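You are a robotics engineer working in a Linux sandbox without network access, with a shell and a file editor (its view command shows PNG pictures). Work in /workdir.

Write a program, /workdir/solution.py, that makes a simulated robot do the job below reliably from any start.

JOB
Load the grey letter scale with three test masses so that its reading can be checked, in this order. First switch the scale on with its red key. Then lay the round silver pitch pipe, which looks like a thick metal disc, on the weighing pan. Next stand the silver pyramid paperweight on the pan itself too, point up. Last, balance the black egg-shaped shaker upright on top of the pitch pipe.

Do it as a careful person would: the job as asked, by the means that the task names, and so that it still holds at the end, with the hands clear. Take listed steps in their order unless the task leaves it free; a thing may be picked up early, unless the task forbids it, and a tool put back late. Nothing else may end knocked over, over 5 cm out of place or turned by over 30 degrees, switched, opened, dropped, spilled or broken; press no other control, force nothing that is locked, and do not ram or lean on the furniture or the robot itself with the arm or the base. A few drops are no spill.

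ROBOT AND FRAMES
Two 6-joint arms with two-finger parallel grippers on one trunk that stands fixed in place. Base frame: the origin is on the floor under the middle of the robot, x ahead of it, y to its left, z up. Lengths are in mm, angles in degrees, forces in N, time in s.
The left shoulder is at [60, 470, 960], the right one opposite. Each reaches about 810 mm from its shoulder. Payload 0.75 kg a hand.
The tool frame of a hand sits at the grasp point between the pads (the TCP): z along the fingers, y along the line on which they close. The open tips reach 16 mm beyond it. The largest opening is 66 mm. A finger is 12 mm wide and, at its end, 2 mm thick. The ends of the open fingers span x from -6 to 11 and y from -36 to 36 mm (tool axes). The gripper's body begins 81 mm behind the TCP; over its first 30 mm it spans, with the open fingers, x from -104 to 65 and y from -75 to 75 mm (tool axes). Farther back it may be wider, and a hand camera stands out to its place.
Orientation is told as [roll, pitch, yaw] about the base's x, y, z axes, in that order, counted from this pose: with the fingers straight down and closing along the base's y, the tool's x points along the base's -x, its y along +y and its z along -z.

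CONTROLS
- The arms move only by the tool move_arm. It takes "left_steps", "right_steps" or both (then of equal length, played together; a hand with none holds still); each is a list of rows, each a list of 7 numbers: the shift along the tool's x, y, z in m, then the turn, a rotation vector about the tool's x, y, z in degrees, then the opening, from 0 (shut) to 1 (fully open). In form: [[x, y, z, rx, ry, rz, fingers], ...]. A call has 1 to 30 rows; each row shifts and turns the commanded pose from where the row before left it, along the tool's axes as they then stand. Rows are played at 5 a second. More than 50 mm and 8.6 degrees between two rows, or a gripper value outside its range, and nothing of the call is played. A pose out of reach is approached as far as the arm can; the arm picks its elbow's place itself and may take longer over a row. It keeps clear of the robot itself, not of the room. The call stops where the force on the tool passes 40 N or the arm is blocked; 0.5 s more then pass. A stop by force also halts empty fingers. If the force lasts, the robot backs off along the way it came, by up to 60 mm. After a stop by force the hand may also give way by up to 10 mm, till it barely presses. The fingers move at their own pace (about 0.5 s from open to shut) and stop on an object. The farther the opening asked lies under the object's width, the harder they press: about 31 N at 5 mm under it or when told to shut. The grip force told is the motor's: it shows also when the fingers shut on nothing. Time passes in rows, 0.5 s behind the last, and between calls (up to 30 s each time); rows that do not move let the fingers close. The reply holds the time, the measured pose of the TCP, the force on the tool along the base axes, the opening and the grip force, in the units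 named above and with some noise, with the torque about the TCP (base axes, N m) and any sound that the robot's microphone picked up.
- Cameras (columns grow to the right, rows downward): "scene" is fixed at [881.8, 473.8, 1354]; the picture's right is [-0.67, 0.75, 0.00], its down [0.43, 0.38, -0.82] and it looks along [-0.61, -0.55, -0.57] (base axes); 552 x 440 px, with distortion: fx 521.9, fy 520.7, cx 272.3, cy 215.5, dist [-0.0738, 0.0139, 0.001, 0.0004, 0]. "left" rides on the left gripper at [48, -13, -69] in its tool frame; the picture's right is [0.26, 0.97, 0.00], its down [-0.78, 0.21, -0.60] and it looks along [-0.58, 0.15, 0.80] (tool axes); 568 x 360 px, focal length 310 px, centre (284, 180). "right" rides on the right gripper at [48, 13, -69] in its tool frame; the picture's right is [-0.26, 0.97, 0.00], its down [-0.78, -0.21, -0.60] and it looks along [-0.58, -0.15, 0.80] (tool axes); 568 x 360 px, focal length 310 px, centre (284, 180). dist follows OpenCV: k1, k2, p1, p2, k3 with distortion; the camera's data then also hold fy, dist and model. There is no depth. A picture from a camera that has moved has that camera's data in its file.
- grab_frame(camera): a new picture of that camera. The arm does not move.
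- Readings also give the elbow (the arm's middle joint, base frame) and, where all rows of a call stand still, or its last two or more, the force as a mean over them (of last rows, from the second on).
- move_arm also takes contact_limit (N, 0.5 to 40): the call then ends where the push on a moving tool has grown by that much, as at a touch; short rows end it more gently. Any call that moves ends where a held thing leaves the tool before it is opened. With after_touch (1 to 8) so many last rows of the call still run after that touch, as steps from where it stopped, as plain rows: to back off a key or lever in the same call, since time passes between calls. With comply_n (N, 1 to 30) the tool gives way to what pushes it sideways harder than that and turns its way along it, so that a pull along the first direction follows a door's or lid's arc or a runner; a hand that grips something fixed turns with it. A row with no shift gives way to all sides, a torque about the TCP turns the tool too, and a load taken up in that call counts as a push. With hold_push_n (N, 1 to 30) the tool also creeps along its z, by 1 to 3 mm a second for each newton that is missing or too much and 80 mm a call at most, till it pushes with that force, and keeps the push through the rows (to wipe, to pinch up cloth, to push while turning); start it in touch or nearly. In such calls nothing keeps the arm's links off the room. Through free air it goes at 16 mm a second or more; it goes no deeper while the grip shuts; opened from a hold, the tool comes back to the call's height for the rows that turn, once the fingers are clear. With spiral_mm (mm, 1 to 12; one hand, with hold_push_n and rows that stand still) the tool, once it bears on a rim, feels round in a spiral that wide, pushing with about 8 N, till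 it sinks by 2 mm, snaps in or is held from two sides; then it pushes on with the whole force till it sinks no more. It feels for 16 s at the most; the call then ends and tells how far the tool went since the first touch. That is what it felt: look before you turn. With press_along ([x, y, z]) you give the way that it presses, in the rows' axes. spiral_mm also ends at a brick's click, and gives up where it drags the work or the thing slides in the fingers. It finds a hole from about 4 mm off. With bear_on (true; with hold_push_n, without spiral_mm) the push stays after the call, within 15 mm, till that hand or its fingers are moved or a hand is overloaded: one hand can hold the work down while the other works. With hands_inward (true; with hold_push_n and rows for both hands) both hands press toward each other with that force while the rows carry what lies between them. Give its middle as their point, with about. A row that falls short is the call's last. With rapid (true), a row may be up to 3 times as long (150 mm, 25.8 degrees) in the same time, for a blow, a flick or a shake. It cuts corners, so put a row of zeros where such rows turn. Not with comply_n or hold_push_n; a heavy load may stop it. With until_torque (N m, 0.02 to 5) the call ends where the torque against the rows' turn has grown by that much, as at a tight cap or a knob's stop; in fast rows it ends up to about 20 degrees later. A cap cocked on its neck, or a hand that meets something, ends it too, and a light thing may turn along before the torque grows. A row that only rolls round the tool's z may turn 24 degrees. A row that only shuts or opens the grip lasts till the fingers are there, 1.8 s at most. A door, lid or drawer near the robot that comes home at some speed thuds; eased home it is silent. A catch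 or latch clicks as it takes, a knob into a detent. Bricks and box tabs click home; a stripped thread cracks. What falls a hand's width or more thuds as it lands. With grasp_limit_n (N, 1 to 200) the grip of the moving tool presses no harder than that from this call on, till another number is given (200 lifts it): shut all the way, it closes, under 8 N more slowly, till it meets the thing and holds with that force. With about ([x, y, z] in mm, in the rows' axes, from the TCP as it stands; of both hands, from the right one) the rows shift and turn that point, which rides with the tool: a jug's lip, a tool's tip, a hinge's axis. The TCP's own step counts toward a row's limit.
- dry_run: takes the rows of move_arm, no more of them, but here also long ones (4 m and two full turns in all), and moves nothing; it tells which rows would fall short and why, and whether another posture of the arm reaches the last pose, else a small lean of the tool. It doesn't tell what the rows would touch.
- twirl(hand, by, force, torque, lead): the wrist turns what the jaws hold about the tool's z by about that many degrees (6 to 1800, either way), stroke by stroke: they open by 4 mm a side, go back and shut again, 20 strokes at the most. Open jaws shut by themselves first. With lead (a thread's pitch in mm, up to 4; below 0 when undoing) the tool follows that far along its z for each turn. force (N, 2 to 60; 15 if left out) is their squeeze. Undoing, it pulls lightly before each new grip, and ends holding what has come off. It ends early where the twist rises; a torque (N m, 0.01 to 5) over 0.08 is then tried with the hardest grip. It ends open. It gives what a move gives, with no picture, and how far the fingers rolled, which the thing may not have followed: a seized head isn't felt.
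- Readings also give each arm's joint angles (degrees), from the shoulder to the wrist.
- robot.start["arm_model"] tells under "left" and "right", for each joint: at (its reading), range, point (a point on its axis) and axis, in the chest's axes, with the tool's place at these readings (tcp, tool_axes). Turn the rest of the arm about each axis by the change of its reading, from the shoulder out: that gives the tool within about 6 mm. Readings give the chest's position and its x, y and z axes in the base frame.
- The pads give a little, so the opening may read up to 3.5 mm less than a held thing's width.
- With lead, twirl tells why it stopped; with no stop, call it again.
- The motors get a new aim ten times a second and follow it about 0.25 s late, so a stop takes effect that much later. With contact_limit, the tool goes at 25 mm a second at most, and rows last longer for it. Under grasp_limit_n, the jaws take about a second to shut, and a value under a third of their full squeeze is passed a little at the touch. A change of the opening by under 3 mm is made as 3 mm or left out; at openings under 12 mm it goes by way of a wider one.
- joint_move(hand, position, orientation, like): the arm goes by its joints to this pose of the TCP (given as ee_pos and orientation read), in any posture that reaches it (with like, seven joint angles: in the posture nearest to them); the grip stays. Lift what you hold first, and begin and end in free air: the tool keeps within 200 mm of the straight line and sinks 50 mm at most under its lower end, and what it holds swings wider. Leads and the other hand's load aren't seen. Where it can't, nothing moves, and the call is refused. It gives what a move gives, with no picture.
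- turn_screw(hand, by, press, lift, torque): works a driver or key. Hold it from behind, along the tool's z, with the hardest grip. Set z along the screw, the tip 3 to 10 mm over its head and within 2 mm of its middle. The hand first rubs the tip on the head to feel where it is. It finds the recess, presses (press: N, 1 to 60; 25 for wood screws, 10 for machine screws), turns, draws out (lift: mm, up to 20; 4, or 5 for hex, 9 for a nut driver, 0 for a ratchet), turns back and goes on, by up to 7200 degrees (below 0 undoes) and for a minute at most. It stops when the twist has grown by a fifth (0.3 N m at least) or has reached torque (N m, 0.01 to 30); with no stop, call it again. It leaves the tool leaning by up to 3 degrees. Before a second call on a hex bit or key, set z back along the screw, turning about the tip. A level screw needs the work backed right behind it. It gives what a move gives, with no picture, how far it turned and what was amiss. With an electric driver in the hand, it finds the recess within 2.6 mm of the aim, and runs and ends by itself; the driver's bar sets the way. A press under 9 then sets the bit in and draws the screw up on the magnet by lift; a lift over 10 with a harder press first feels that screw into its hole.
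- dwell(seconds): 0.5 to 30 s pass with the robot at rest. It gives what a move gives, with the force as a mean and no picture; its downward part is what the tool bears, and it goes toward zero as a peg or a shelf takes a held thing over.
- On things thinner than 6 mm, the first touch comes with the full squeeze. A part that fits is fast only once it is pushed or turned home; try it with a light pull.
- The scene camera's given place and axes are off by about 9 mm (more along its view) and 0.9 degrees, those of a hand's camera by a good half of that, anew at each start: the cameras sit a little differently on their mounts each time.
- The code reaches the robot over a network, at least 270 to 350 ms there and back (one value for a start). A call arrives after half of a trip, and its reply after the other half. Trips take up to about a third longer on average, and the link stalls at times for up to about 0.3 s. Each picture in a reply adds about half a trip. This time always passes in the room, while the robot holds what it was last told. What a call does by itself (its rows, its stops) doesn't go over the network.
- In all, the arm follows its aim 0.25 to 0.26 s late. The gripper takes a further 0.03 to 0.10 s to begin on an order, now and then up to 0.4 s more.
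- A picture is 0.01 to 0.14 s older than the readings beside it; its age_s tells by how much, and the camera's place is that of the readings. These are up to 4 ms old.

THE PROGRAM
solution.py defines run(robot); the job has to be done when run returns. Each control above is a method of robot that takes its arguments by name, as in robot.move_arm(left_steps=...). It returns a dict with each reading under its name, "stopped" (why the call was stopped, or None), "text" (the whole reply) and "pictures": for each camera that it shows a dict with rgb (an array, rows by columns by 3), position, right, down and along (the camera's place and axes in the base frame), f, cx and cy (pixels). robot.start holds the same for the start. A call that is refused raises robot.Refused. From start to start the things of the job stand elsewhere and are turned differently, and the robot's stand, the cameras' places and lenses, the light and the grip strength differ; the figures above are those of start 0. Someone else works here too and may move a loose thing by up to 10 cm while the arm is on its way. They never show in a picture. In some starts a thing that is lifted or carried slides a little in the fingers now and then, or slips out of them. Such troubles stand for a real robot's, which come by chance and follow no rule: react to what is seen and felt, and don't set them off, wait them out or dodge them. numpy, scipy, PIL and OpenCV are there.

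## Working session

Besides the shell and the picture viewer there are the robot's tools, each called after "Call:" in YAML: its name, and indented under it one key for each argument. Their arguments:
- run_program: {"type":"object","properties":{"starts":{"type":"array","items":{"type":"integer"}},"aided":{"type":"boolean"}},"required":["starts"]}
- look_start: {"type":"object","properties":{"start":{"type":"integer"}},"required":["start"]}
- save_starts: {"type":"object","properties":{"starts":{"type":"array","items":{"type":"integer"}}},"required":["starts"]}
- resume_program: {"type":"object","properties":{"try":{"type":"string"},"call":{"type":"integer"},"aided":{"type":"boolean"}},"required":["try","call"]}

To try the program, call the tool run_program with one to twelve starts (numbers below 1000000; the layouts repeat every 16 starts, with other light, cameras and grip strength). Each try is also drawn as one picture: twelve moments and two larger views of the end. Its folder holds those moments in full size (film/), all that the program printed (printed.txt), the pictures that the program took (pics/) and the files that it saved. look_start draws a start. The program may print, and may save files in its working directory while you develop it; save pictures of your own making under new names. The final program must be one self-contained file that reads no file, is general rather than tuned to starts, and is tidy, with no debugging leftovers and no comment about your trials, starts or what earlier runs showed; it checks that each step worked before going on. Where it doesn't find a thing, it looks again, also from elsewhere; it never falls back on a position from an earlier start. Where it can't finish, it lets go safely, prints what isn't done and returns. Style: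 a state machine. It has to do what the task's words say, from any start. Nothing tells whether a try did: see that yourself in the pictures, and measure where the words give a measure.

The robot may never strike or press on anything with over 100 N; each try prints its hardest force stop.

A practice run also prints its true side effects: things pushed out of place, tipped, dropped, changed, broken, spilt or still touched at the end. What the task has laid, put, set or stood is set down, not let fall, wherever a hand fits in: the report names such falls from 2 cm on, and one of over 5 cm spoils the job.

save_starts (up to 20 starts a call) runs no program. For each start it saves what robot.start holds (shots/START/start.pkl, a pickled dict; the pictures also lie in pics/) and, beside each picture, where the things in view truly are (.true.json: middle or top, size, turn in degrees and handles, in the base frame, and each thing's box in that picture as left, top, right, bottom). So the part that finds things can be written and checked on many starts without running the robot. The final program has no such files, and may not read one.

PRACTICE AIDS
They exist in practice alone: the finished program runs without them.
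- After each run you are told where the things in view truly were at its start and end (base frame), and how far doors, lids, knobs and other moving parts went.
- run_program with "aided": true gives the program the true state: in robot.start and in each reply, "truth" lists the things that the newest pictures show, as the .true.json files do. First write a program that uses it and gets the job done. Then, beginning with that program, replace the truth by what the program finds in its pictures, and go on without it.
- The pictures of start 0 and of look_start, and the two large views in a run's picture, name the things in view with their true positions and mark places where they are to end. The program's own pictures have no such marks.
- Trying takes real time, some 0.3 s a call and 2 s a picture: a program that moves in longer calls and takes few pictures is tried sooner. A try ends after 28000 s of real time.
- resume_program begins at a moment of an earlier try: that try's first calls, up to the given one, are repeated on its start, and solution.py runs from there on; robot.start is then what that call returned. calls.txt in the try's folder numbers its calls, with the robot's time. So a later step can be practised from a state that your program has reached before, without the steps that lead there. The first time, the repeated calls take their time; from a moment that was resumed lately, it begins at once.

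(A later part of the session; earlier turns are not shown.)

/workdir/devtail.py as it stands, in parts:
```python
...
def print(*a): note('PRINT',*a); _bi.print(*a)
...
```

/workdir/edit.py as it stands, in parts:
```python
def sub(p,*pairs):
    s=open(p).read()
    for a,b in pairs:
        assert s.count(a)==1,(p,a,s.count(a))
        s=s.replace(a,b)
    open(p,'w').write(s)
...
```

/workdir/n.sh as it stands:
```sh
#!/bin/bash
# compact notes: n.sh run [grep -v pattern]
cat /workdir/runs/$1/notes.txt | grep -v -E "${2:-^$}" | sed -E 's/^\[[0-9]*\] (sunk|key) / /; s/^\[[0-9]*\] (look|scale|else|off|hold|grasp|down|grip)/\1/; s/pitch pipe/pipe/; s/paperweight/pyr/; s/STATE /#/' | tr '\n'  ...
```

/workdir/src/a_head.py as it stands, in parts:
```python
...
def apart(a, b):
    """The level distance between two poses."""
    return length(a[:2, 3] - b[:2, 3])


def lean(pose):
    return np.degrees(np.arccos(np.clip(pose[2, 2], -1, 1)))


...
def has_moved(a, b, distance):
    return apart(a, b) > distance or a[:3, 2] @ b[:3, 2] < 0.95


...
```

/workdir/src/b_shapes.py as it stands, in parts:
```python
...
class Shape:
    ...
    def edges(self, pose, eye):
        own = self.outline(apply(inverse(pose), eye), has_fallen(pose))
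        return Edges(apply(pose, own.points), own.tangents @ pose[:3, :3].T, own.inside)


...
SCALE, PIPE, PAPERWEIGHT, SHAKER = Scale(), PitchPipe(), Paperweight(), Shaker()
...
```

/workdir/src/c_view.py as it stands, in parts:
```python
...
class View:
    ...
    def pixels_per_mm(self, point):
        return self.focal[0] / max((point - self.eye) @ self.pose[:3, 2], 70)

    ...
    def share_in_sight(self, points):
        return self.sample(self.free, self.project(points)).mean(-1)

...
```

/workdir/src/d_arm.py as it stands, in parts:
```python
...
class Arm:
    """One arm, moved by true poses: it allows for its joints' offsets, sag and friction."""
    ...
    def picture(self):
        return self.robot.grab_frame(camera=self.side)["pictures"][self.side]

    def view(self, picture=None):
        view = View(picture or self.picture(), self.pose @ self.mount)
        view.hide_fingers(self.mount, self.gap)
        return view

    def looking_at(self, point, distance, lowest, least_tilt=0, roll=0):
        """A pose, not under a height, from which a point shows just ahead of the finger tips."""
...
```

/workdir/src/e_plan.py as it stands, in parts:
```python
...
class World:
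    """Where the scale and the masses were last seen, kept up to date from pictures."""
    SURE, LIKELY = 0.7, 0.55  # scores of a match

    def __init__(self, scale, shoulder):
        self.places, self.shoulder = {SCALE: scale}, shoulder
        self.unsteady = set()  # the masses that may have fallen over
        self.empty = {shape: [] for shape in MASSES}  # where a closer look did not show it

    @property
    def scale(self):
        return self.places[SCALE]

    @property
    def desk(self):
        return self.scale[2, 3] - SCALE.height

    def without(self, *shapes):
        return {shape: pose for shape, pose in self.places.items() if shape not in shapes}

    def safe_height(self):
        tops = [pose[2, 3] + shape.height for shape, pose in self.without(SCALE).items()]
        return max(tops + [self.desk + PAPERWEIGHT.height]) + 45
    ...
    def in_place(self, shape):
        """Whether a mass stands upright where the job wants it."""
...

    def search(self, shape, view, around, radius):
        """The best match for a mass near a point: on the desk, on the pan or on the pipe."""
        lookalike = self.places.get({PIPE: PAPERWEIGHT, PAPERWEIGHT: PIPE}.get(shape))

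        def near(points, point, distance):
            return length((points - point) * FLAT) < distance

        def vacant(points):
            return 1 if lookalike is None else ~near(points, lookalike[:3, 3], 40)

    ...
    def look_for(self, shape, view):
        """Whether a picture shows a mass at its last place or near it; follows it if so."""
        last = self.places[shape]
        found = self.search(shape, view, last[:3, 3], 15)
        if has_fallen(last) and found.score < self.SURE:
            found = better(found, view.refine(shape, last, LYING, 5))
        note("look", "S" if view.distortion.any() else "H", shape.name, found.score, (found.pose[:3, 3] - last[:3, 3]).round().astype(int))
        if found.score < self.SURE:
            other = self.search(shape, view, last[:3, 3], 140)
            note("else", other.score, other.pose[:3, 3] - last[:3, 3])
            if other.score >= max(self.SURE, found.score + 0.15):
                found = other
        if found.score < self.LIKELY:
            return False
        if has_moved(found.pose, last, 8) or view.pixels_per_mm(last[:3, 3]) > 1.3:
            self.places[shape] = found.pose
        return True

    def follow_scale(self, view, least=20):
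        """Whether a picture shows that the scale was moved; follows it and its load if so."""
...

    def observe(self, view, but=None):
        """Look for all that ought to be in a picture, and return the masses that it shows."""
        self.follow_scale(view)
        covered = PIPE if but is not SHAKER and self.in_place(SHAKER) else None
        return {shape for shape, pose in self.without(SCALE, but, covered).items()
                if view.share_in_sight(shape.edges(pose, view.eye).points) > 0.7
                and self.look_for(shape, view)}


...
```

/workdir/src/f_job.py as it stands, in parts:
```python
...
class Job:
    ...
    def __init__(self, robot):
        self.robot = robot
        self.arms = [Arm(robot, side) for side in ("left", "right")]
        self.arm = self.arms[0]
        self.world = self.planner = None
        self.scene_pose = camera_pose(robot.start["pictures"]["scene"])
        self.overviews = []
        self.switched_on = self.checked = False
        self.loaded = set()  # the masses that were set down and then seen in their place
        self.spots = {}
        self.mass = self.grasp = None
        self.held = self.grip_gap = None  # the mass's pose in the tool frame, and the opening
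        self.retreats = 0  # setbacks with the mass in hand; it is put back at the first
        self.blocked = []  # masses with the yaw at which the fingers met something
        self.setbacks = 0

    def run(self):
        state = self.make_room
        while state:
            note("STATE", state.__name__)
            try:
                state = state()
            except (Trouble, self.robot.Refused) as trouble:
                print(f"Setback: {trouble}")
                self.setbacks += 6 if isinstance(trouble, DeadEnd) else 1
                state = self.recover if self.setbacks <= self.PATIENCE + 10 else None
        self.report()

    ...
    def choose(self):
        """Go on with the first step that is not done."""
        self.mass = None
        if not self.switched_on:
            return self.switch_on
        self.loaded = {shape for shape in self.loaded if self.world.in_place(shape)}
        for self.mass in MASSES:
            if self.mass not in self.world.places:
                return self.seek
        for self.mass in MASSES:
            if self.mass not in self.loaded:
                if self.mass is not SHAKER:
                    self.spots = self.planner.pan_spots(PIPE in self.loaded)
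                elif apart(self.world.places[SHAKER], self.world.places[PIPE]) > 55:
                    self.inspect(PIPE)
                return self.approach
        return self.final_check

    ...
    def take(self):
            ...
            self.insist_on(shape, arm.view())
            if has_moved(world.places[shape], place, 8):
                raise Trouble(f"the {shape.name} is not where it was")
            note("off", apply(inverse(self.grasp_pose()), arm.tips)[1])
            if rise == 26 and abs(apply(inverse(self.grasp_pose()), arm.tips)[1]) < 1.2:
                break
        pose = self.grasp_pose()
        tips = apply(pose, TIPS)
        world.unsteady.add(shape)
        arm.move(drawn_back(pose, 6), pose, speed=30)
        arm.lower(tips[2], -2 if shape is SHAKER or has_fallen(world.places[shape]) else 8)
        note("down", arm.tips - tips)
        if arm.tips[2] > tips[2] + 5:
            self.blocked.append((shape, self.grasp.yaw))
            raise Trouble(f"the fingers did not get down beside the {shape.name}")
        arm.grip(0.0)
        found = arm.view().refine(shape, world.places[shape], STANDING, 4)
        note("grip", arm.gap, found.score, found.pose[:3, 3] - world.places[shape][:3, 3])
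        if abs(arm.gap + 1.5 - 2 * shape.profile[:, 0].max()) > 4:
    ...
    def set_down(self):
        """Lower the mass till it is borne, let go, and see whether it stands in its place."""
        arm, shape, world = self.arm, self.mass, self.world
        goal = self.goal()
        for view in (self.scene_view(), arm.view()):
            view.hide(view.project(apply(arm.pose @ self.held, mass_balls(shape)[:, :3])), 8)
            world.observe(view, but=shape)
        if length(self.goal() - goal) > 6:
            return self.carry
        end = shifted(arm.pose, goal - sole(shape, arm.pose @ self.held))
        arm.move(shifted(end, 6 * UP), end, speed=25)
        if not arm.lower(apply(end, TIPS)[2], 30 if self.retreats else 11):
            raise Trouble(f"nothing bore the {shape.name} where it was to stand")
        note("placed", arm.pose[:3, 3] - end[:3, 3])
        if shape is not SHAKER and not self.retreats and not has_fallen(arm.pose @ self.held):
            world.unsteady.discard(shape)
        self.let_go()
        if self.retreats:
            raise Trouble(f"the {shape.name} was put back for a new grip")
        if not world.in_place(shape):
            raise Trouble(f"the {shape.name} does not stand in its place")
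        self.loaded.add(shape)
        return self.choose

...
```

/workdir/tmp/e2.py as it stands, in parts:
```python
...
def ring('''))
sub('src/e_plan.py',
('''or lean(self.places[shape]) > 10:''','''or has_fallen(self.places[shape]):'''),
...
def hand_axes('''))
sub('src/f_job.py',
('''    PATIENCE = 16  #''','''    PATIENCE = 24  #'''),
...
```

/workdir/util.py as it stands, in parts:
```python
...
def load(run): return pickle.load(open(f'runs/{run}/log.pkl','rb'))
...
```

```bash
cd /workdir && ./n.sh 025_start55 'key |scale 0' | cut -c1-7000; cat views.py
```

```text
[1] #make_room;[4] #find_scale;[5] #calibrate;[15] calib [-0. 0.1 -0.3 -2.8 1.6 -0.2 0.3 0.2 -0.7] 0.11 [-9.1 -1.4 5.6];[15] #survey;[17] shaker 1.00 [549.9 -146.7 809.5];[17] pipe 0.91 [277.2 -230.1 808.7];[17] pyr 0.89 [557.5 -419.9 807.9];[17] #choose;[17] #switch_on;look H shaker 0.99 [0 -1 1];[19] display 0.98 0.02;[25] TEXT ['heard: click'];[25] pressed [-0.1 -0.2 -1.9];look H shaker 0.98 [0 -1 1];[30] display 0.99 1.26;[30] #choose;[30] #approach;grasp pipe [2 23 0 0];look S shaker 0.99 [0 -1 -1];look S pyr 0.81 [-2 -1 1];look H pipe 0.87 [2 2 -3];grasp pipe [3 23 0 0];[33] #take;look H pipe 0.88 [-1 0 1];off -0.43; 0.3/2.0/19;down [-0.2 0.7 0.3];grip 58.80 0.82 [0. -0. 1.];[40] #carry;hold 58.80 0.78 0.78 0.0 [140 -83 13];hold 58.80 0.75 0.75 0.1 [106 -61 13];hold 58.80 0.68 0.69 0.1 [75 -41 13];hold 58.70 0.59 0.58 -0.2 [43 -22 13];[48] #set_down;look S shaker 0.99 [0 -1 0];look S pyr 0.82 [-2 -1 1]; -1.5/1.3/8; -2.8/2.0/12; -3.4/3.6/13;[55] placed [0.5 0.4 -3.2];look H pipe 0.78 [-1 0 0];[59] #choose;[59] #approach;grasp pyr [3 16 0 0];look S shaker 0.99 [0 -1 0];look S pipe 0.74 [1 17 0];look H pyr 0.92 [-1 2 -1];grasp pyr [3 16 0 0];[62] #take;look H pyr 0.89 [0 -1 0];off 1.38;look H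 pyr 0.88 [0 0 1];off -0.14; -0.8/1.3/8; -1.0/3.2/13;down [-0.1 -0.6 -0.9];grip 53.80 0.95 [0.3 0.4 0.5];[72] #carry;hold 53.80 0.94 0.94 0.0 [-144 96 10];hold 53.80 0.94 0.94 0.0 [-119 76 13];hold 53.80 0.91 0.91 0.0 [-93 58 14];hold 53.80 0.91 0.90 0.1 [-69 40 14];hold 53.80 0.85 0.85 0.1 [-42 22 15];[83] #set_down;look S shaker 0.99 [0 -1 0];look S pipe 0.75 [0 2 0]; 0.5/1.2/7; -0.4/2.4/8; -1.3/3.6/11;[90] placed [0.1 0.2 -1.1];look H pyr 0.98 [0 0 -1];[94] #choose;[94] #approach;grasp pipe [0 32 0 0];look S shaker 0.99 [0 -1 -1];look S pyr 0.79 [-1 -3 1];look H shaker 0.93 [-3 -3 1];look H pipe 0.91 [-1 -16 -1];[97] PRINT Setback: the pipe is not where it was;[97] #recover;[98] #choose;[98] #approach;grasp pipe [0 30 0 0];look S shaker 0.99 [0 -1 0];look S pyr 0.76 [-1 -3 1];look H shaker 0.89 [-3 -3 1];look H pipe 0.72 [-1 0 0];grasp pipe [0 30 0 0];[101] #take;look H pipe 0.73 [2 0 -1];off 0.43; -1.7/0.2/7; -2.6/1.4/11; -3.9/2.2/14;down [-0.2 -0.3 -3.9];grip 58.40 0.66 [0.3 0.1 -2.2];[110] #carry;hold 58.20 0.70 0.70 -0.2 [43 -22 14];[112] #set_down;look S shaker 0.99 [0 -1 0]; -1.4/0.7/8; -2.6/1.7/12;[118] placed [0. -0.4 -2.6];look H pipe 0.72 [1 1 -2];[122] #choose;look H pipe 0.91 [-1 -1 2];[124] #approach;grasp shaker [20 33 12 0];look S pipe 0.63 [0 18 0];else 0.64 [-13.5 19.2 0.3];look H shaker 0.99 [-1 -2 1];grasp shaker [19 33 12 0];[127] #take;look H shaker 0.96 [1 0 -1];off 0.42;look H shaker 0.96 [0 0 0];off -0.69;down [-0.3 1. 0.1];grip 52.60 0.82 [0.3 1.4 -0.3];[134] #carry;hold 52.60 0.83 0.85 -0.4 [-128 -173 9];hold 52.60 0.84 0.82 -0.4 [-101 -147 13];hold 52.60 0.85 0.83 -0.3 [-71 -121 15];hold 52.60 0.84 0.84 -0.2 [-42 -95 30];hold 52.60 0.82 0.81 -0.4 [-13 -68 30];hold 52.60 0.79 0.80 -0.3 [17 -42 31];hold 52.60 0.84 0.81 -0.1 [43 -39 30];[149] #set_down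;look S pyr 0.76 [-2 -2 1]; 0.1/0.4/7; -1.2/1.3/9; -1.9/2.7/11; -3.0/3.6/14;[157] placed [1.9 2.1 -3. ];look H shaker 1.01 [-1 -1 1];[161] PRINT Setback: the shaker does not stand in its place;[161] #recover;[162] #choose;[162] #approach;grasp pipe [33 37 0 0];look S shaker 1.09 [1 1 -1];look S pyr 0.80 [-1 -2 1];look H shaker 0.99 [1 0 -1];look H pipe 0.43 [-15 -7 0];else 0.52 [39.8 20.3 0.6];[165] PRINT Setback: the pipe is not to be seen where it was;[165] #recover;[166] #choose;[166] #seek;[168] seek 0.66 [537.5 -502.3 808.8];[170] seek 0.68 [379.3 -274.2 842.3];[172] seek 0.65 [335.7 -274.4 841.7];[172] PRINT Setback: the hand cannot look there;[172] #recover;[173] #choose;[173] #seek;[175] seek 0.66 [369. -345.2 841.8];[177] seek 0.70 [379. -274. 842.1];[177] #choose;[177] #approach;grasp pipe [37 -13 0 0];look S pyr 0.77 [-1 -3 1];look H shaker 0.92 [0 1 0];look H pyr 0.93 [1 -1 0];look H pipe 0.41 [3 -1 0];else 0.44 [30.6 -13.9 0. ];[180] PRINT Setback: the pipe is not to be seen where it was;[180] #recover;[181] #choose;[181] #seek;[183] seek 0.61 [394.6 -500.4 808.8];[185] seek 0.70 [379.5 -274.2 842.2];[185] #choose;[185] #approach;grasp pipe [37 -24 0 0];look S pyr 0.76 [-2 -2 1];look H shaker 0.98 [0 0 0];look H pyr 0.96 [0 -1 0];look H pipe 0.50 [1 -2 0];else 0.50 [1. -2.2 -0.1];[188] PRINT Setback: the pipe is not to be seen where it was;[188] #recover;[189] #choose;[189] #seek;[191] seek 0.63 [369.1 -344.7 841.8];[193] seek 0.69 [379.5 -274.2 842. ];[195] seek 0.57 [335.7 -274.2 841.6];[195] PRINT Setback: the hand cannot look there;[195] #recover;[196] #choose;[196] #seek;[198] seek 0.61 [394.9 -500.6 808.8];[200] seek 0.67 [379.3 -274.2 842.2];[202] seek 0.61 [345. -276.1 841.7];[202] PRINT Setback: the hand cannot look there;[202] #recover;[203] #choose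;[203] #seek;[205] seek 0.63 [394.2 -500.8 808.8];[207] seek 0.70 [379.7 -274.2 842.2];[209] seek 0.63 [335.8 -273.6 841.8];[209] PRINT Setback: the hand cannot look there;[209] #recover;[210] #choose;[210] #seek;[212] seek 0.64 [394.9 -500.6 808.8];[214] seek 0.70 [379.5 -274. 842.2];[214] #choose;[214] #approach;grasp pipe [37 -23 0 0];look S pyr 0.77 [-2 -1 1];look H shaker 0.97 [0 0 0];look H pyr 0.97 [0 0 0];look H pipe 0.50 [1 -2 0];else 0.50 [1.2 -2.4 -0. ];[217] PRINT Setback: the pipe is not to be seen where it was;[217] #recover;[218] #choose;[218] #seek;[220] seek 0.63 [379.7 -344.9 841.8];[222] seek 0.69 [379.8 -274.1 842.2];[224] seek 0.60 [335.8 -274.4 841.7];[224] PRINT Setback: the hand cannot look there;[224] #recover;[225] #choose;[225] #seek;[227] seek 0.60 [394.6 -500.6 808.8];[229] seek 0.67 [379.4 -274.5 842.3];[231] seek 0.64 [348. -275.6 841.6];[231] PRINT Setback: the hand cannot look there;[231] #recover;[232] #choose;[232] #seek;[234] seek 0.64 [394.2 -500.6 808.8];[236] seek 0.70 [379.3 -274.8 842.1];[236] #choose;[236] #approach;grasp pipe [38 -29 0 0];look S pyr 0.76 [-2 -1 1];look H shaker 1.04 [0 0 0];look H pyr 0.97 [0 0 0];look H pipe 0.44 [1 -2 1];else 0.49 [23.7 -22.7 -0.4];[239] PRINT Setback: the pipe is not to be seen where it was;[239] #recover;[240] #choose;[240] #seek;[242] seek 0.62 [380.8 -345.5 841.8];[244] seek 0.70 [379.3 -274. 842.1];[246] seek 0.59 [348.5 -275.6 841.7];[246] PRINT Setback: the hand cannot look there;[246] #recover;[247] #choose;[247] #seek;[249] seek 0.63 [368.9 -345.7 841.9];[251] seek 0.68 [379.1 -274.2 842.2];[253] seek 0.62 [346.8 -275.4 841.6];[253] PRINT Setback: the hand cannot look there;[253] #recover;[254] #choose;[254] #seek;[256] seek 0.62 [395. -501. 808.8];[258] seek 0.68 [379.3 -274.4 842.1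];[260] seek 0.61 [345.4 -276.2 841.8];[260] PRINT Setback: the hand cannot look there;[260] #recover;[261] #choose;[261] #seek;[263] seek 0.59 [394.9 -500.5 808.8];[265] seek 0.69 [379.3 -274.2 842.2];[267] seek 0.63 [336.1 -275. 841.7];[267] PRINT Setback: the hand cannot look there;[267] #recover;[268] #choose;[268] #seek;[270] seek 0.66 [537.8 -502.9 808.8];[272] seek 
# usage: views.py run firstcall lastcall [cols] [scale]
import sys
from util import *
d=load(sys.argv[1]); a,b=int(sys.argv[2]),int(sys.argv[3])
V=[v for v in d['views'] if a<=v['call']<=b]
g=lambda im:(255*(im/255.)**.7)
sheet([g(v['pic']['rgb']) for v in V],int(sys.argv[4]) if len(sys.argv)>4 else 3,scale=float(sys.argv[5]) if len(sys.argv)>5 else .8,labels=['%d %s'%(v['call'],v['by'][1]) for v in V])
```

View /workdir/runs/025_start55/film.png

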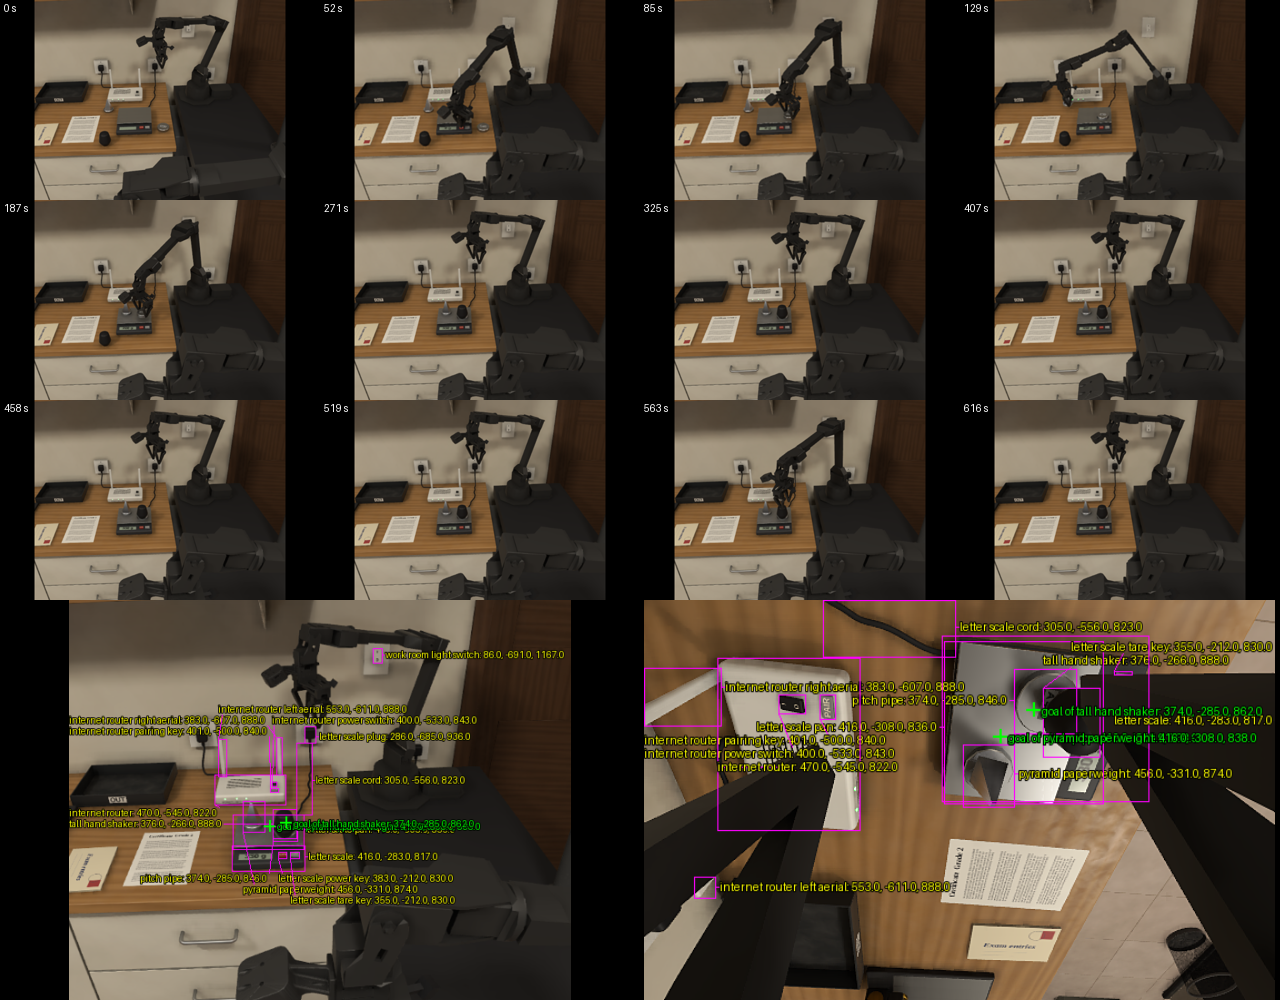

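```bash
cd /workdir && cp -r src tmp/src_v3 && cat t_fall3.py dev.py util.py | cut -c1-260; grep -h -E "look S" runs/02[15]_*/notes.txt | awk '{s=$0; gsub(/.*\[ */,"",s); gsub(/\]/,"",s); split(s,a," "); d=sqrt(a[1]^2+a[2]^2); if (d>7) print $0}'; grep -h "else" runs/02[15]_start{3[678],4?,5[0-4]}/notes.txt
```

```text
from dev import *
import dev; dev.note=lambda *a:None
sh=PAPERWEIGHT
for run,c0 in (('023_start9',None),('021_start39',np.array([578,-365,816.]))):
    d=load(run); M=to_mine(d) if c0 is None else np.eye(4); n=0
    for v in d['views']:
        if v['call']<112 or v['call']>150: continue
        c=apply(M,v['truth'][NAMES[sh]]['centre']) if c0 is None else c0
        w=logged(v); W=World(d['scale'],np.array([60,470 if d['side']=='left' else -470,960.])); W.unsteady.add(sh); W.places[PIPE]=v['places']['pitch pipe']
        vis=w.share_in_sight(c+ring(35,0,12))
        if vis<.3: continue
        t0=time.time(); f=W.search(sh,w,apply(W.scale,(0,-60,0)),400); dt=time.time()-t0
        print(run,v['call'],'S' if w.distortion.any() else 'H','vis %.1f -> %.2f lean %.0f head %.0f'%(vis,f.score,lean(f.pose),heading(f.pose[:3,2])),(apply(f.pose,sh.height/2*UP)-c).round(),'%.1fs'%dt,flush=True)
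import json,pickle,time,sys,glob
from util import *
exec(''.join(open(n).read() for n in sorted(glob.glob('src/*.py'))))
np.set_printoptions(linewidth=200,suppress=True,precision=2)
NAMES={PIPE:'pitch pipe',PAPERWEIGHT:'pyramid paperweight',SHAKER:'tall hand shaker'}
def truth_pose(T,sh):
    if sh is SCALE: t=T['letter scale weighing pan']; return standing(t['top'],t['yaw'])
    t=T[NAMES[sh]]; return standing(np.r_[t['centre'][:2],t['foot_top_z'][0]],t['yaw'])
def overlay(v,sh,pose,S=280,mm=50):
    c=apply(pose,[0,0,sh.height*.4]); k=S/2/(mm*v.pixels_per_mm(c)); u=v.project(c)
    A=np.array([[k,0,S/2-k*u[0]],[0,k,S/2-k*u[1]]]); im=cv2.warpAffine(v.image,A,(S,S),flags=cv2.INTER_CUBIC)
    im=(255*(np.clip(im,0,255)/255)**.7).astype(np.uint8)
    for p in v.project(sh.edges(pose,v.eye).points): cv2.circle(im,tuple(((A@np.r_[p,1])*16).round().astype(int)),14,(0,255,0),-1,cv2.LINE_AA,4)
    return im
def scene_view(s):
    d=pickle.load(open(f'shots/{s}/start.pkl','rb')); T={t['name']:t for t in json.load(open(f'shots/{s}/pics/000_scene.true.json'))['things']}
    p=d['pictures']['scene']; v=View(p,camera_pose(p))
    f=v.refine(SCALE,v.find_scale(np.arange(700,950,12.)).pose,(20,20,20,.7,.7,5),8); S=truth_pose(T,SCALE)
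    v.pose=S@inverse(f.pose)@v.pose
    return v,T
def logged(v):
    w=View(v['pic'],v['pose']); w.free=v['free'].astype(np.float32); return w
BYNAME={s.name:s for s in MASSES}
def to_mine(d):
    T={t['name']:t for t in d['log'][0][2]['truth']}
    return d['scale']@inverse(truth_pose(T,SCALE))
import pickle,cv2,numpy as np
def load(run): return pickle.load(open(f'runs/{run}/log.pkl','rb'))
def sheet(ims,cols,name='tmp/a.png',scale=1.0,labels=None):
    out=[]
    H=max(i.shape[0] for i in ims); W=max(i.shape[1] for i in ims)
    for k,im in enumerate(ims):
        if im.ndim==2: im=np.dstack([im]*3)
        b=np.zeros((H,W,3),np.uint8); b[:im.shape[0],:im.shape[1]]=np.clip(im,0,255)
        if scale!=1: b=cv2.resize(b,None,fx=scale,fy=scale,interpolation=cv2.INTER_CUBIC if scale>1 else cv2.INTER_AREA)
        cv2.putText(b,str(labels[k] if labels is not None else k),(3,14),0,.5,(0,255,255),1); out.append(b)
    while len(out)%cols: out.append(out[0]*0)
    cv2.imwrite(name,np.vstack([np.hstack(out[i:i+cols]) for i in range(0,len(out),cols)])[...,::-1])
def plot(series,name='tmp/a.png',W=1600,H=170):
    ims=[]; cols=[(0,0,0),(0,0,255),(255,0,0),(0,160,0)]
    for title,ys in series:
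        im=np.full((H,W,3),255,np.uint8); lo=min(np.min(y) for y in ys); hi=max(np.max(y) for y in ys)+1e-9
        Y=lambda v:(H-8-(np.asarray(v)-lo)/(hi-lo)*(H-16))
        cv2.line(im,(0,int(Y(0))),(W,int(Y(0))),(200,200,200))
        for y,c in zip(ys,cols):
            pts=np.c_[np.linspace(60,W-5,len(y)),Y(y)].astype(np.int32); cv2.polylines(im,[pts],False,c,1,cv2.LINE_AA)
            for p in pts: cv2.circle(im,tuple(map(int,p)),2,c,-1)
        for t,yy in (('%.2f'%hi,14),(title,H//2),('%.2f'%lo,H-4)): cv2.putText(im,t,(2,yy),0,.45,(0,0,0))
        im[-1]=0; ims.append(im)
    cv2.imwrite(name,np.vstack(ims))
[134] look S paperweight 0.74 [ 8 -9  0]
[123] look S paperweight 0.75 [-14   8   1]
[155] look S paperweight 0.81 [-1  9  1]
[125] look S paperweight 0.79 [-1  7  1]
[33] look S paperweight 0.83 [-6 -5  0]
[55] look S paperweight 0.85 [-6 -5  0]
[137] look S paperweight 0.72 [-9 12  1]
[61] look S pitch pipe 0.74 [ 1 17  0]
[126] look S pitch pipe 0.63 [ 0 18  0]
[99] else 0.70 [-1.1 -0.7  0.2]
[36] else 0.65 [-1.3 -0.4 -0.6]
[39] else 0.95 [-12.9  24.7  -2.6]
[43] else 0.66 [-1.2 -0.4 -0.5]
[63] else 0.63 [-1.3 -0.2 -0.5]
[95] else 0.59 [-1.4 -0.5 -0.7]
[36] else 0.56 [-31.8 -52.7   1.4]
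[33] else 0.69 [-4.9  0.7  0.7]
[57] else 0.68 [-4.9  0.4  0.6]
[58] else 0.58 [ -89.  -105.7    0.9]
[61] else 0.65 [138.1  13.3  -0.2]
[87] else 0.43 [-30.2 -42.8  33.1]
[93] else 0.91 [-44.8  23.2 -30.5]
[36] else 0.39 [-56.4 -27.8   0.6]
[36] else 0.83 [59.9 50.8  0.3]
[65] else 0.70 [-2.4  2.2 -0.3]
[100] else 0.70 [-2.4  2.2 -0.2]
[118] else 0.58 [-1.3 -0.2  0. ]
[159] else 0.56 [-2.5 -2.6 -0.4]
[143] else 0.65 [-2.   3.9  1.2]
```

```bash
cd /workdir && export OMP_NUM_THREADS=1 && cat > tmp/k.py <<'E'
from edit import *
sub('src/e_plan.py',
('''        if has_moved(found.pose, last, 8) or view.pixels_per_mm(last[:3, 3]) > 1.3:
            self.places[shape] = found.pose
''','''        if view.pixels_per_mm(last[:3, 3]) > 1.3 or has_moved(found.pose, last, 30):
            self.places[shape] = found.pose  # from afar, one rim of a disc passes for the other
'''),
('''    def observe(self, view, but=None):
        """Look for all that ought to be in a picture, and return the masses that it shows."""
        self.follow_scale(view)
        covered = PIPE if but is not SHAKER and self.in_place(SHAKER) else None
        return {shape for shape, pose in self.without(SCALE, but, covered).items()
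                if view.share_in_sight(shape.edges(pose, view.eye).points) > 0.7
                and self.look_for(shape, view)}
''','''    def observe(self, view, but=None):
        """Look for all that ought to be in a picture."""
        self.follow_scale(view)
        for shape, pose in self.without(SCALE, but, PIPE if self.pipe_covered() else None).items():
            if view.share_in_sight(shape.edges(pose, view.eye).points) > 0.7:
                self.look_for(shape, view)
'''),
('''    def search(self, shape, view, around, radius):
''','''    def pipe_covered(self):
        return (PIPE in self.places and SHAKER in self.places
                and apart(self.places[PIPE], self.places[SHAKER]) < 50)

    def search(self, shape, view, around, radius):
'''))
sub('src/f_job.py',
('''        self.loaded = set()  # the masses that were set down and then seen in their place
''','''        self.placed = set()  # the masses that were set down and then seen in their place
'''),
('''    def run(self):
''','''    @property
    def loaded(self):
        return {shape for shape in self.placed if self.world.in_place(shape)}

    def run(self):
'''),
('''        self.loaded = {shape for shape in self.loaded if self.world.in_place(shape)}
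''',''),
('''                elif apart(self.world.places[SHAKER], self.world.places[PIPE]) > 55:
''','''                elif not self.world.pipe_covered():
'''),
('''        self.loaded.add(shape)
''','''        self.placed.add(shape)
'''),
('''        world.unsteady.add(shape)
''','''        world.unsteady.add(shape)
        self.placed.discard(shape)
'''))
E
python3 - < tmp/k.py
cat > tmp/k.py <<'E'
from dev import *
import dev; dev.note=lambda *a:None
class R: pass
for s in (0,1):
    r=R(); r.start=pickle.load(open(f'shots/{s}/start.pkl','rb'))
    a=Arm(r,'right')
    for L in range(100,420,20):
        try: p=a.looking_at(a.shoulder+(L,0,-130),300,830-33+72+45+60+40,-20); print(L,'%.0f'%(180-lean(p)),(p[:3,3]-a.shoulder).round(),end='; ')
        except Trouble: print(L,'no',end='; ')
    print()
E
python3 - < tmp/k.py
```

```text
100 no; 120 no; 140 no; 160 no; 180 no; 200 20 [186.  27.  83.]; 220 20 [207.  27.  83.]; 240 20 [227.  27.  83.]; 260 20 [247.  27.  83.]; 280 20 [268.  28.  83.]; 300 20 [288.  28.  83.]; 320 20 [308.  28.  83.]; 340 20 [328.  28.  83.]; 360 20 [348.  28.  83.]; 380 20 [368.  28.  83.]; 400 20 [388.  28.  83.]; 
100 no; 120 no; 140 no; 160 no; 180 no; 200 20 [186.  27.  84.]; 220 20 [207.  27.  84.]; 240 20 [227.  27.  84.]; 260 20 [247.  27.  84.]; 280 20 [267.  27.  84.]; 300 20 [288.  27.  84.]; 320 20 [308.  27.  84.]; 340 20 [328.  27.  84.]; 360 20 [348.  27.  84.]; 380 20 [368.  27.  84.]; 400 20 [388.  27.  84.]; 
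```

```bash
cd /workdir && export OMP_NUM_THREADS=1 && python3 views.py 024_start2 96 133 4 0.7 && cat > tmp/k.py <<'E'
from dev import *
d=load('024_start2'); print(d['views'][30]['truth']['pyramid paperweight'])
E
python3 - < tmp/k.py
```

```text
{'name': 'pyramid paperweight', 'centre': [584.0, 194.0, 834.0], 'size': [56.0, 56.0, 72.0], 'yaw': -48.0, 'tilt': 0, 'foot_top_z': [798.0, 870.0]}
```

View /workdir/tmp/a.png

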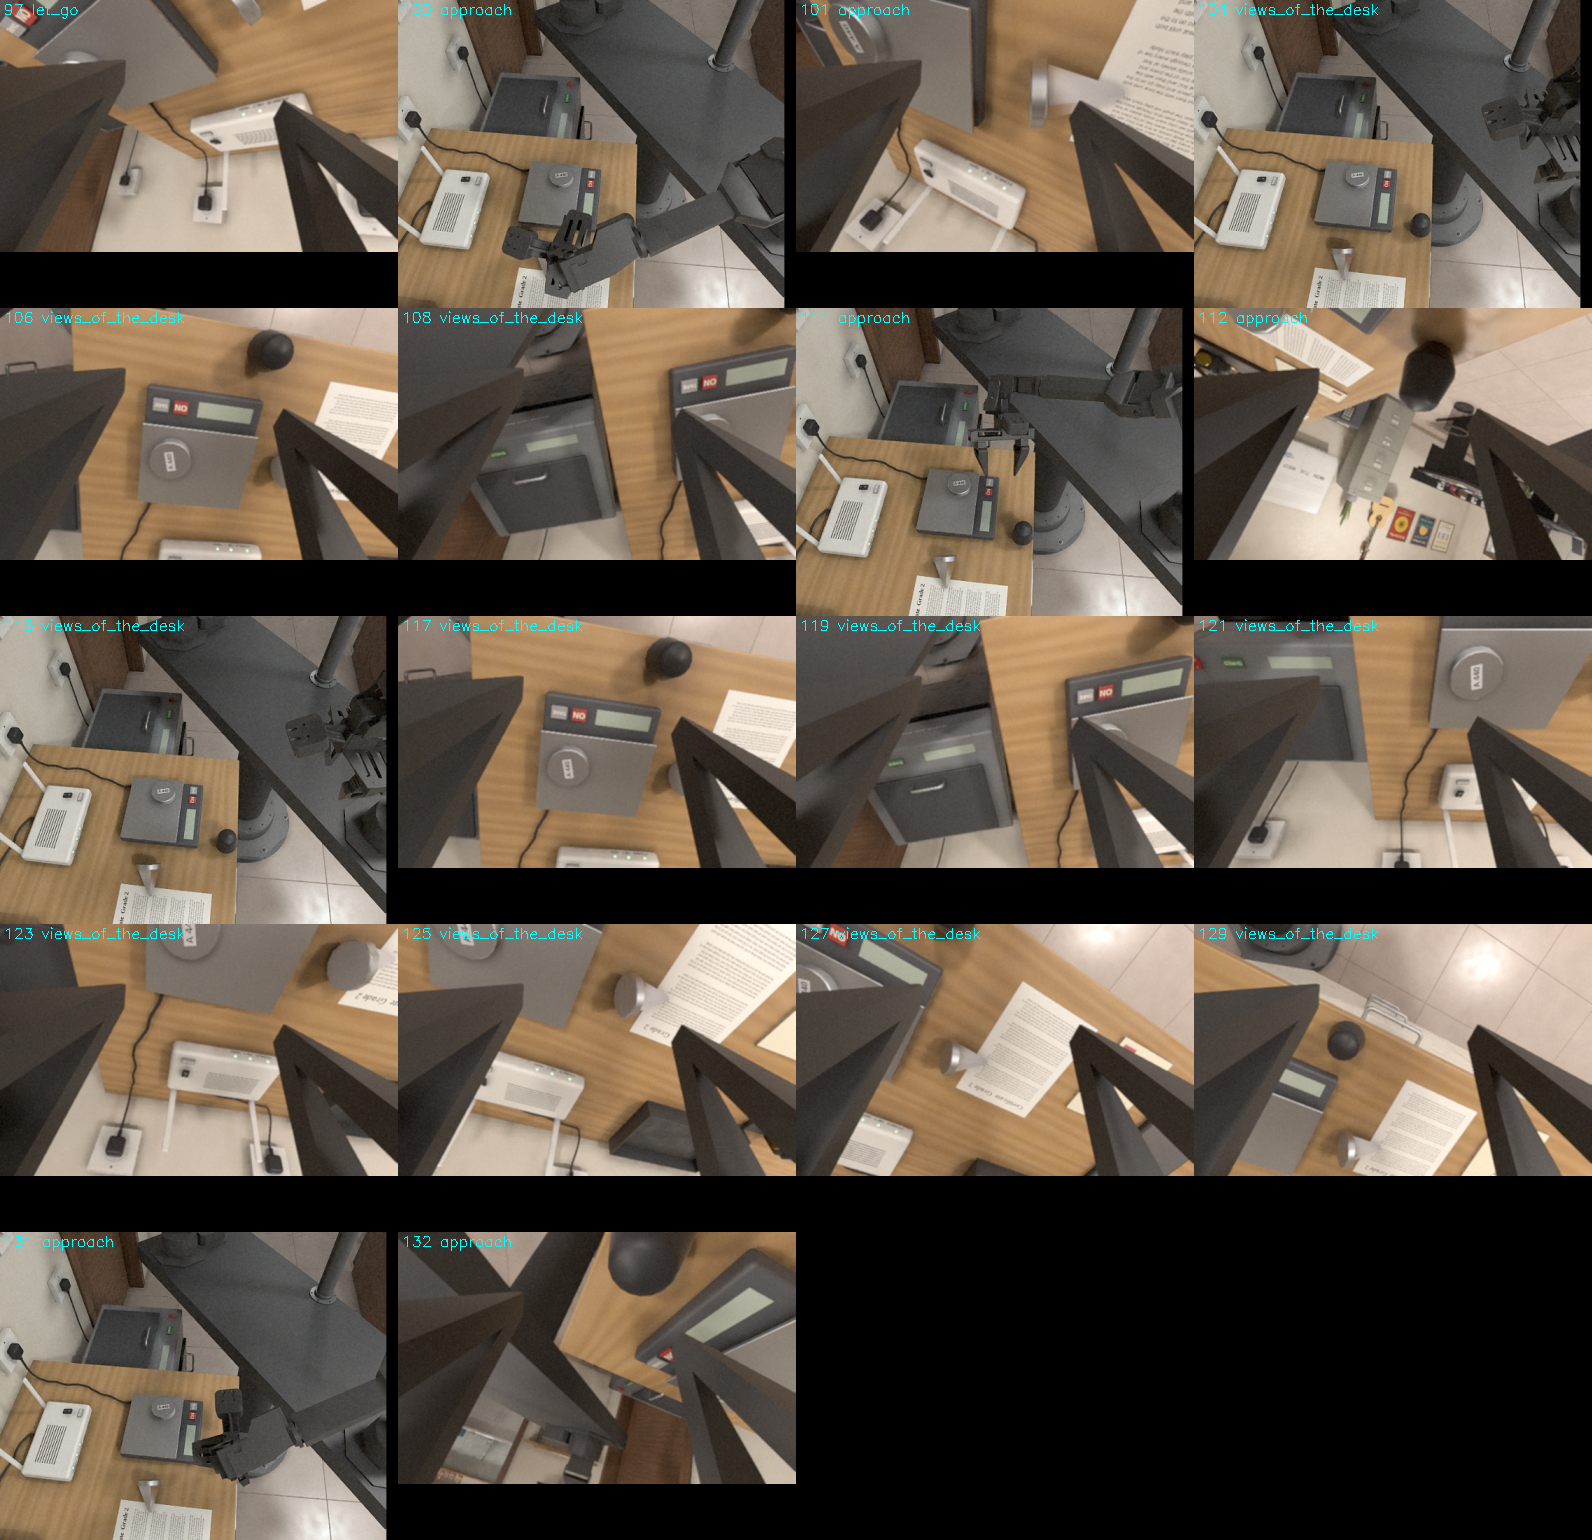

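```bash
cd /workdir && export OMP_NUM_THREADS=1 && cat > tmp/k.py <<'E'
from dev import *
for run in ('023_start1','023_start7','023_start9','024_start2','024_start9','024_start11'):
    d=load(run); last=None; print(run,end=': ')
    for v in d['views']:
        t=v['truth']['pyramid paperweight']; k=(tuple(t['centre']),t['tilt'],t['yaw'])
        if t['tilt']>15:
            if k!=last: print('\n   ',t['centre'],t['tilt'],t['yaw'],[x for x in t if x not in('name','centre','size','yaw','tilt','foot_top_z')],end=' ')
            print(v['call'],end=' ')
        last=k
    print()
E
python3 - < tmp/k.py; ls runs | grep 022; cat t_fall2.py
```

```text
023_start1: 
023_start7: 
    [584.0, -382.0, 814.0] 112 -116.0 [] 90 93 94 97 99 101 104 
    [584.0, -383.0, 815.0] 112 -115.0 [] 107 
    [583.0, -384.0, 856.0] 112 -115.0 [] 109 
    [562.0, -368.0, 867.0] 91 -87.0 [] 111 
    [536.0, -349.0, 876.0] 70 -61.0 [] 113 
    [505.0, -332.0, 884.0] 50 -43.0 [] 115 
    [470.0, -314.0, 889.0] 34 -32.0 [] 117 118 119 
023_start9: 
    [557.0, 265.0, 816.0] 112 -61.0 [] 113 116 117 119 121 123 127 129 131 133 135 137 139 141 143 145 147 149 150 153 155 157 160 162 164 166 168 171 173 175 177 179 181 183 185 187 189 191 194 196 198 200 202 204 207 209 211 213 215 218 220 222 224 226 228 231 233 235 237 239 242 244 246 248 251 253 
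024_start2: 
    [592.0, 243.0, 815.0] 111 -25.0 [] 97 100 101 104 106 108 111 112 115 117 119 121 123 125 127 129 131 132 135 137 139 141 143 147 149 151 153 155 157 160 162 164 166 168 172 174 176 178 180 182 185 187 189 191 193 195 197 199 201 203 205 208 210 212 214 216 218 220 222 224 226 228 231 233 235 237 239 243 245 247 249 251 253 
024_start9: 
    [547.0, 277.0, 817.0] 111 -114.0 [] 123 126 127 129 131 
    [548.0, 277.0, 817.0] 111 -114.0 [] 134 
    [579.0, 314.0, 817.0] 111 132.0 [] 139 144 145 148 150 151 154 156 158 160 162 164 166 168 170 172 174 177 179 181 183 185 187 189 191 193 195 197 200 202 204 206 208 212 214 216 218 220 222 225 227 229 231 233 237 239 241 243 245 247 250 252 254 256 258 262 264 266 268 270 272 
024_start11: 
    [571.0, -355.0, 810.0] 111 80.0 [] 89 92 93 95 97 99 101 104 
    [569.0, -355.0, 852.0] 112 81.0 [] 106 
    [567.0, -356.0, 863.0] 112 81.0 [] 108 
    [547.0, -347.0, 873.0] 91 93.0 [] 110 
    [521.0, -337.0, 879.0] 71 104.0 [] 112 
    [492.0, -327.0, 885.0] 51 115.0 [] 114 
    [460.0, -319.0, 889.0] 34 121.0 [] 116 
    [459.0, -319.0, 881.0] 34 122.0 [] 118 119 120 
022_start0
022_start1
022_start11
022_start4
022_start7
022_start8
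from dev import *
def note(*a): pass
import dev; dev.note=note
S=pickle.load(open('tmp/fallen.pkl','rb')); ims=[]; labs=[]
for v in S:
    sh=BYNAME[v['mass']]; t=v['truth'][NAMES[sh]]; c=apply(v['M'],t['centre'])
    if sh is SHAKER: continue
    w=logged(v); W=World(v['scale'],np.array([60,470 if v['side']=='left' else -470,960.])); W.unsteady.add(sh)
    t0=time.time(); f=W.search(sh,w,c+(20,20,0),140); dt=time.time()-t0
    W.unsteady.clear(); u=W.search(sh,w,c+(20,20,0),140)
    print(v['start'],sh.name[:5],'S' if w.distortion.any() else 'H','tilt',t['tilt'],'-> %.2f (upright %.2f) lean %.0f head %.0f'%(f.score,u.score,lean(f.pose),heading(f.pose[:3,2])),(apply(f.pose,sh.height/2*UP)-c).round(),'%.1fs'%dt)
    ims.append(overlay(w,sh,f.pose,170,60)); labs.append('%d %.2f'%(v['start'],f.score))
sheet(ims,6,labels=labs)
```

```bash
cd /workdir && export OMP_NUM_THREADS=1 && ./n.sh 024_start9 'key |scale 0' | sed 's/.*DROPPED pyr//' | cut -c1-2500; python3 views.py 024_start9 122 146 4 0.7
```

```text
 17.79;[119] PRINT Setback: injected;[119] #recover;[119] BIG SLIDE 0.00 72.97;[123] fallen 0.00 0.53 109.13;look H pyr 0.53 [35 25 36];[123] fallen 0.43 0.73 112.71;else 0.73 [45.1 29.1 31.7];[124] #choose;[124] #approach;grasp pyr [73 281 51 0];look S pipe 0.83 [1 -2 -1];[127] fallen 0.36 0.81 115.32;look H pyr 0.81 [2 4 2];grasp pyr [88 282 51 0];[127] #take;[129] fallen 0.43 0.78 114.86;look H pyr 0.78 [-1 1 0];off 0.85;[131] fallen 0.41 0.83 114.60;look H pyr 0.83 [0 -2 -2];off 0.47;down [0.1 0.5 -1.1];grip 53.60 0.89 [0.5 -0. -0.7];[134] #carry;[134] TRUE 111 [548.0, 277.0, 817.0] retreats 0;[135] STOP stopped in row 6 (left hand): the held thing left the tool; the commanded pose is now the ;[135] PRINT Setback: the load slipped;[135] #recover;[135] BIG SLIDE 0.00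 68.79;[139] fallen 0.00 0.61 40.35;look H pyr 0.61 [-21 3 17];[139] fallen 0.34 0.61 40.35;else 0.61 [-20.7 2.6 17.4];[141] #choose;[141] #approach;grasp pyr [47 69 -27 -24];[145] fallen 0.00 0.49 112.25;look H pyr 0.49 [17 -7 12];[145] fallen 0.49 0.67 110.31;else 0.67 [-41.6 109.9 11.4];[145] PRINT Setback: the pyr is not to be seen where it was;[145] #recover;[146] #choose;[146] #seek;[148] fallen 0.57 0.76 108.11;[148] seek 0.76 [399.4 -85.4 824.5];[148] #choose;[148] #approach;grasp pyr [61 319 51 0];look S shaker 1.00 [-2 -1 -1];look S pipe 0.94 [1 -2 -1];[151] fallen 0.22 0.40 107.50;look H pyr 0.40 [-1 -1 0];[151] fallen 0.51 0.62 39.14;else 0.62 [-16.4 119.8 -9.3];[151] PRINT Setback: the pyr is not to be seen where it was;[151] #recover;[152] #choose;[152] #seek;[154] fallen 0.57 0.67 111.63;[154] seek 0.57 [338.8 -57.7 796.3];[156] fallen 0.36 0.44 115.65;[156] seek 0.44 [436.2 315. 824.4];[158] fallen 0.34 0.48 108.65;[158] seek 0.48 [479.9 230.3 823.7];[160] fallen 0.55 0.69 107.96;[160] seek 0.69 [609.3 -12.5 827.3];[162] fallen 0.44 0.55 113.52;[162] seek 0.55 [447.6 -81. 824.8];[164] fallen 0.46 0.53 106.13;[164] seek 0.46 [719.8 65.8 796.4];[166] fallen 0.40 0.54 110.02;[166] seek 0.54 [643.5 13. 825.8];[168] fallen 0.43 0.53 109.59;[168] seek 0.53 [610.5 87.2 824.7];[170] fallen 0.55 0.51 113.13;[170] seek 0.55 [470.5 173.4 829.3];[172] fallen 0.53 0.46 111.81;[172] seek 0.53 [394.6 86. 829.2];[174] fallen 0.00 0.43 110.44;look H pyr 0.43 [-26 -32 1];[174] fallen 0.40 0.49 113.23;else 0.49 [69.2 71.7 -2. ];[174] PRINT Setback: the pyr is not to be seen where it was;[174] #recover;[175] #choose;[175] #seek;[177] fallen 0.58 0.68 110.00;[177] seek 0.58 [338.7 -57.8 796.3];[1
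```

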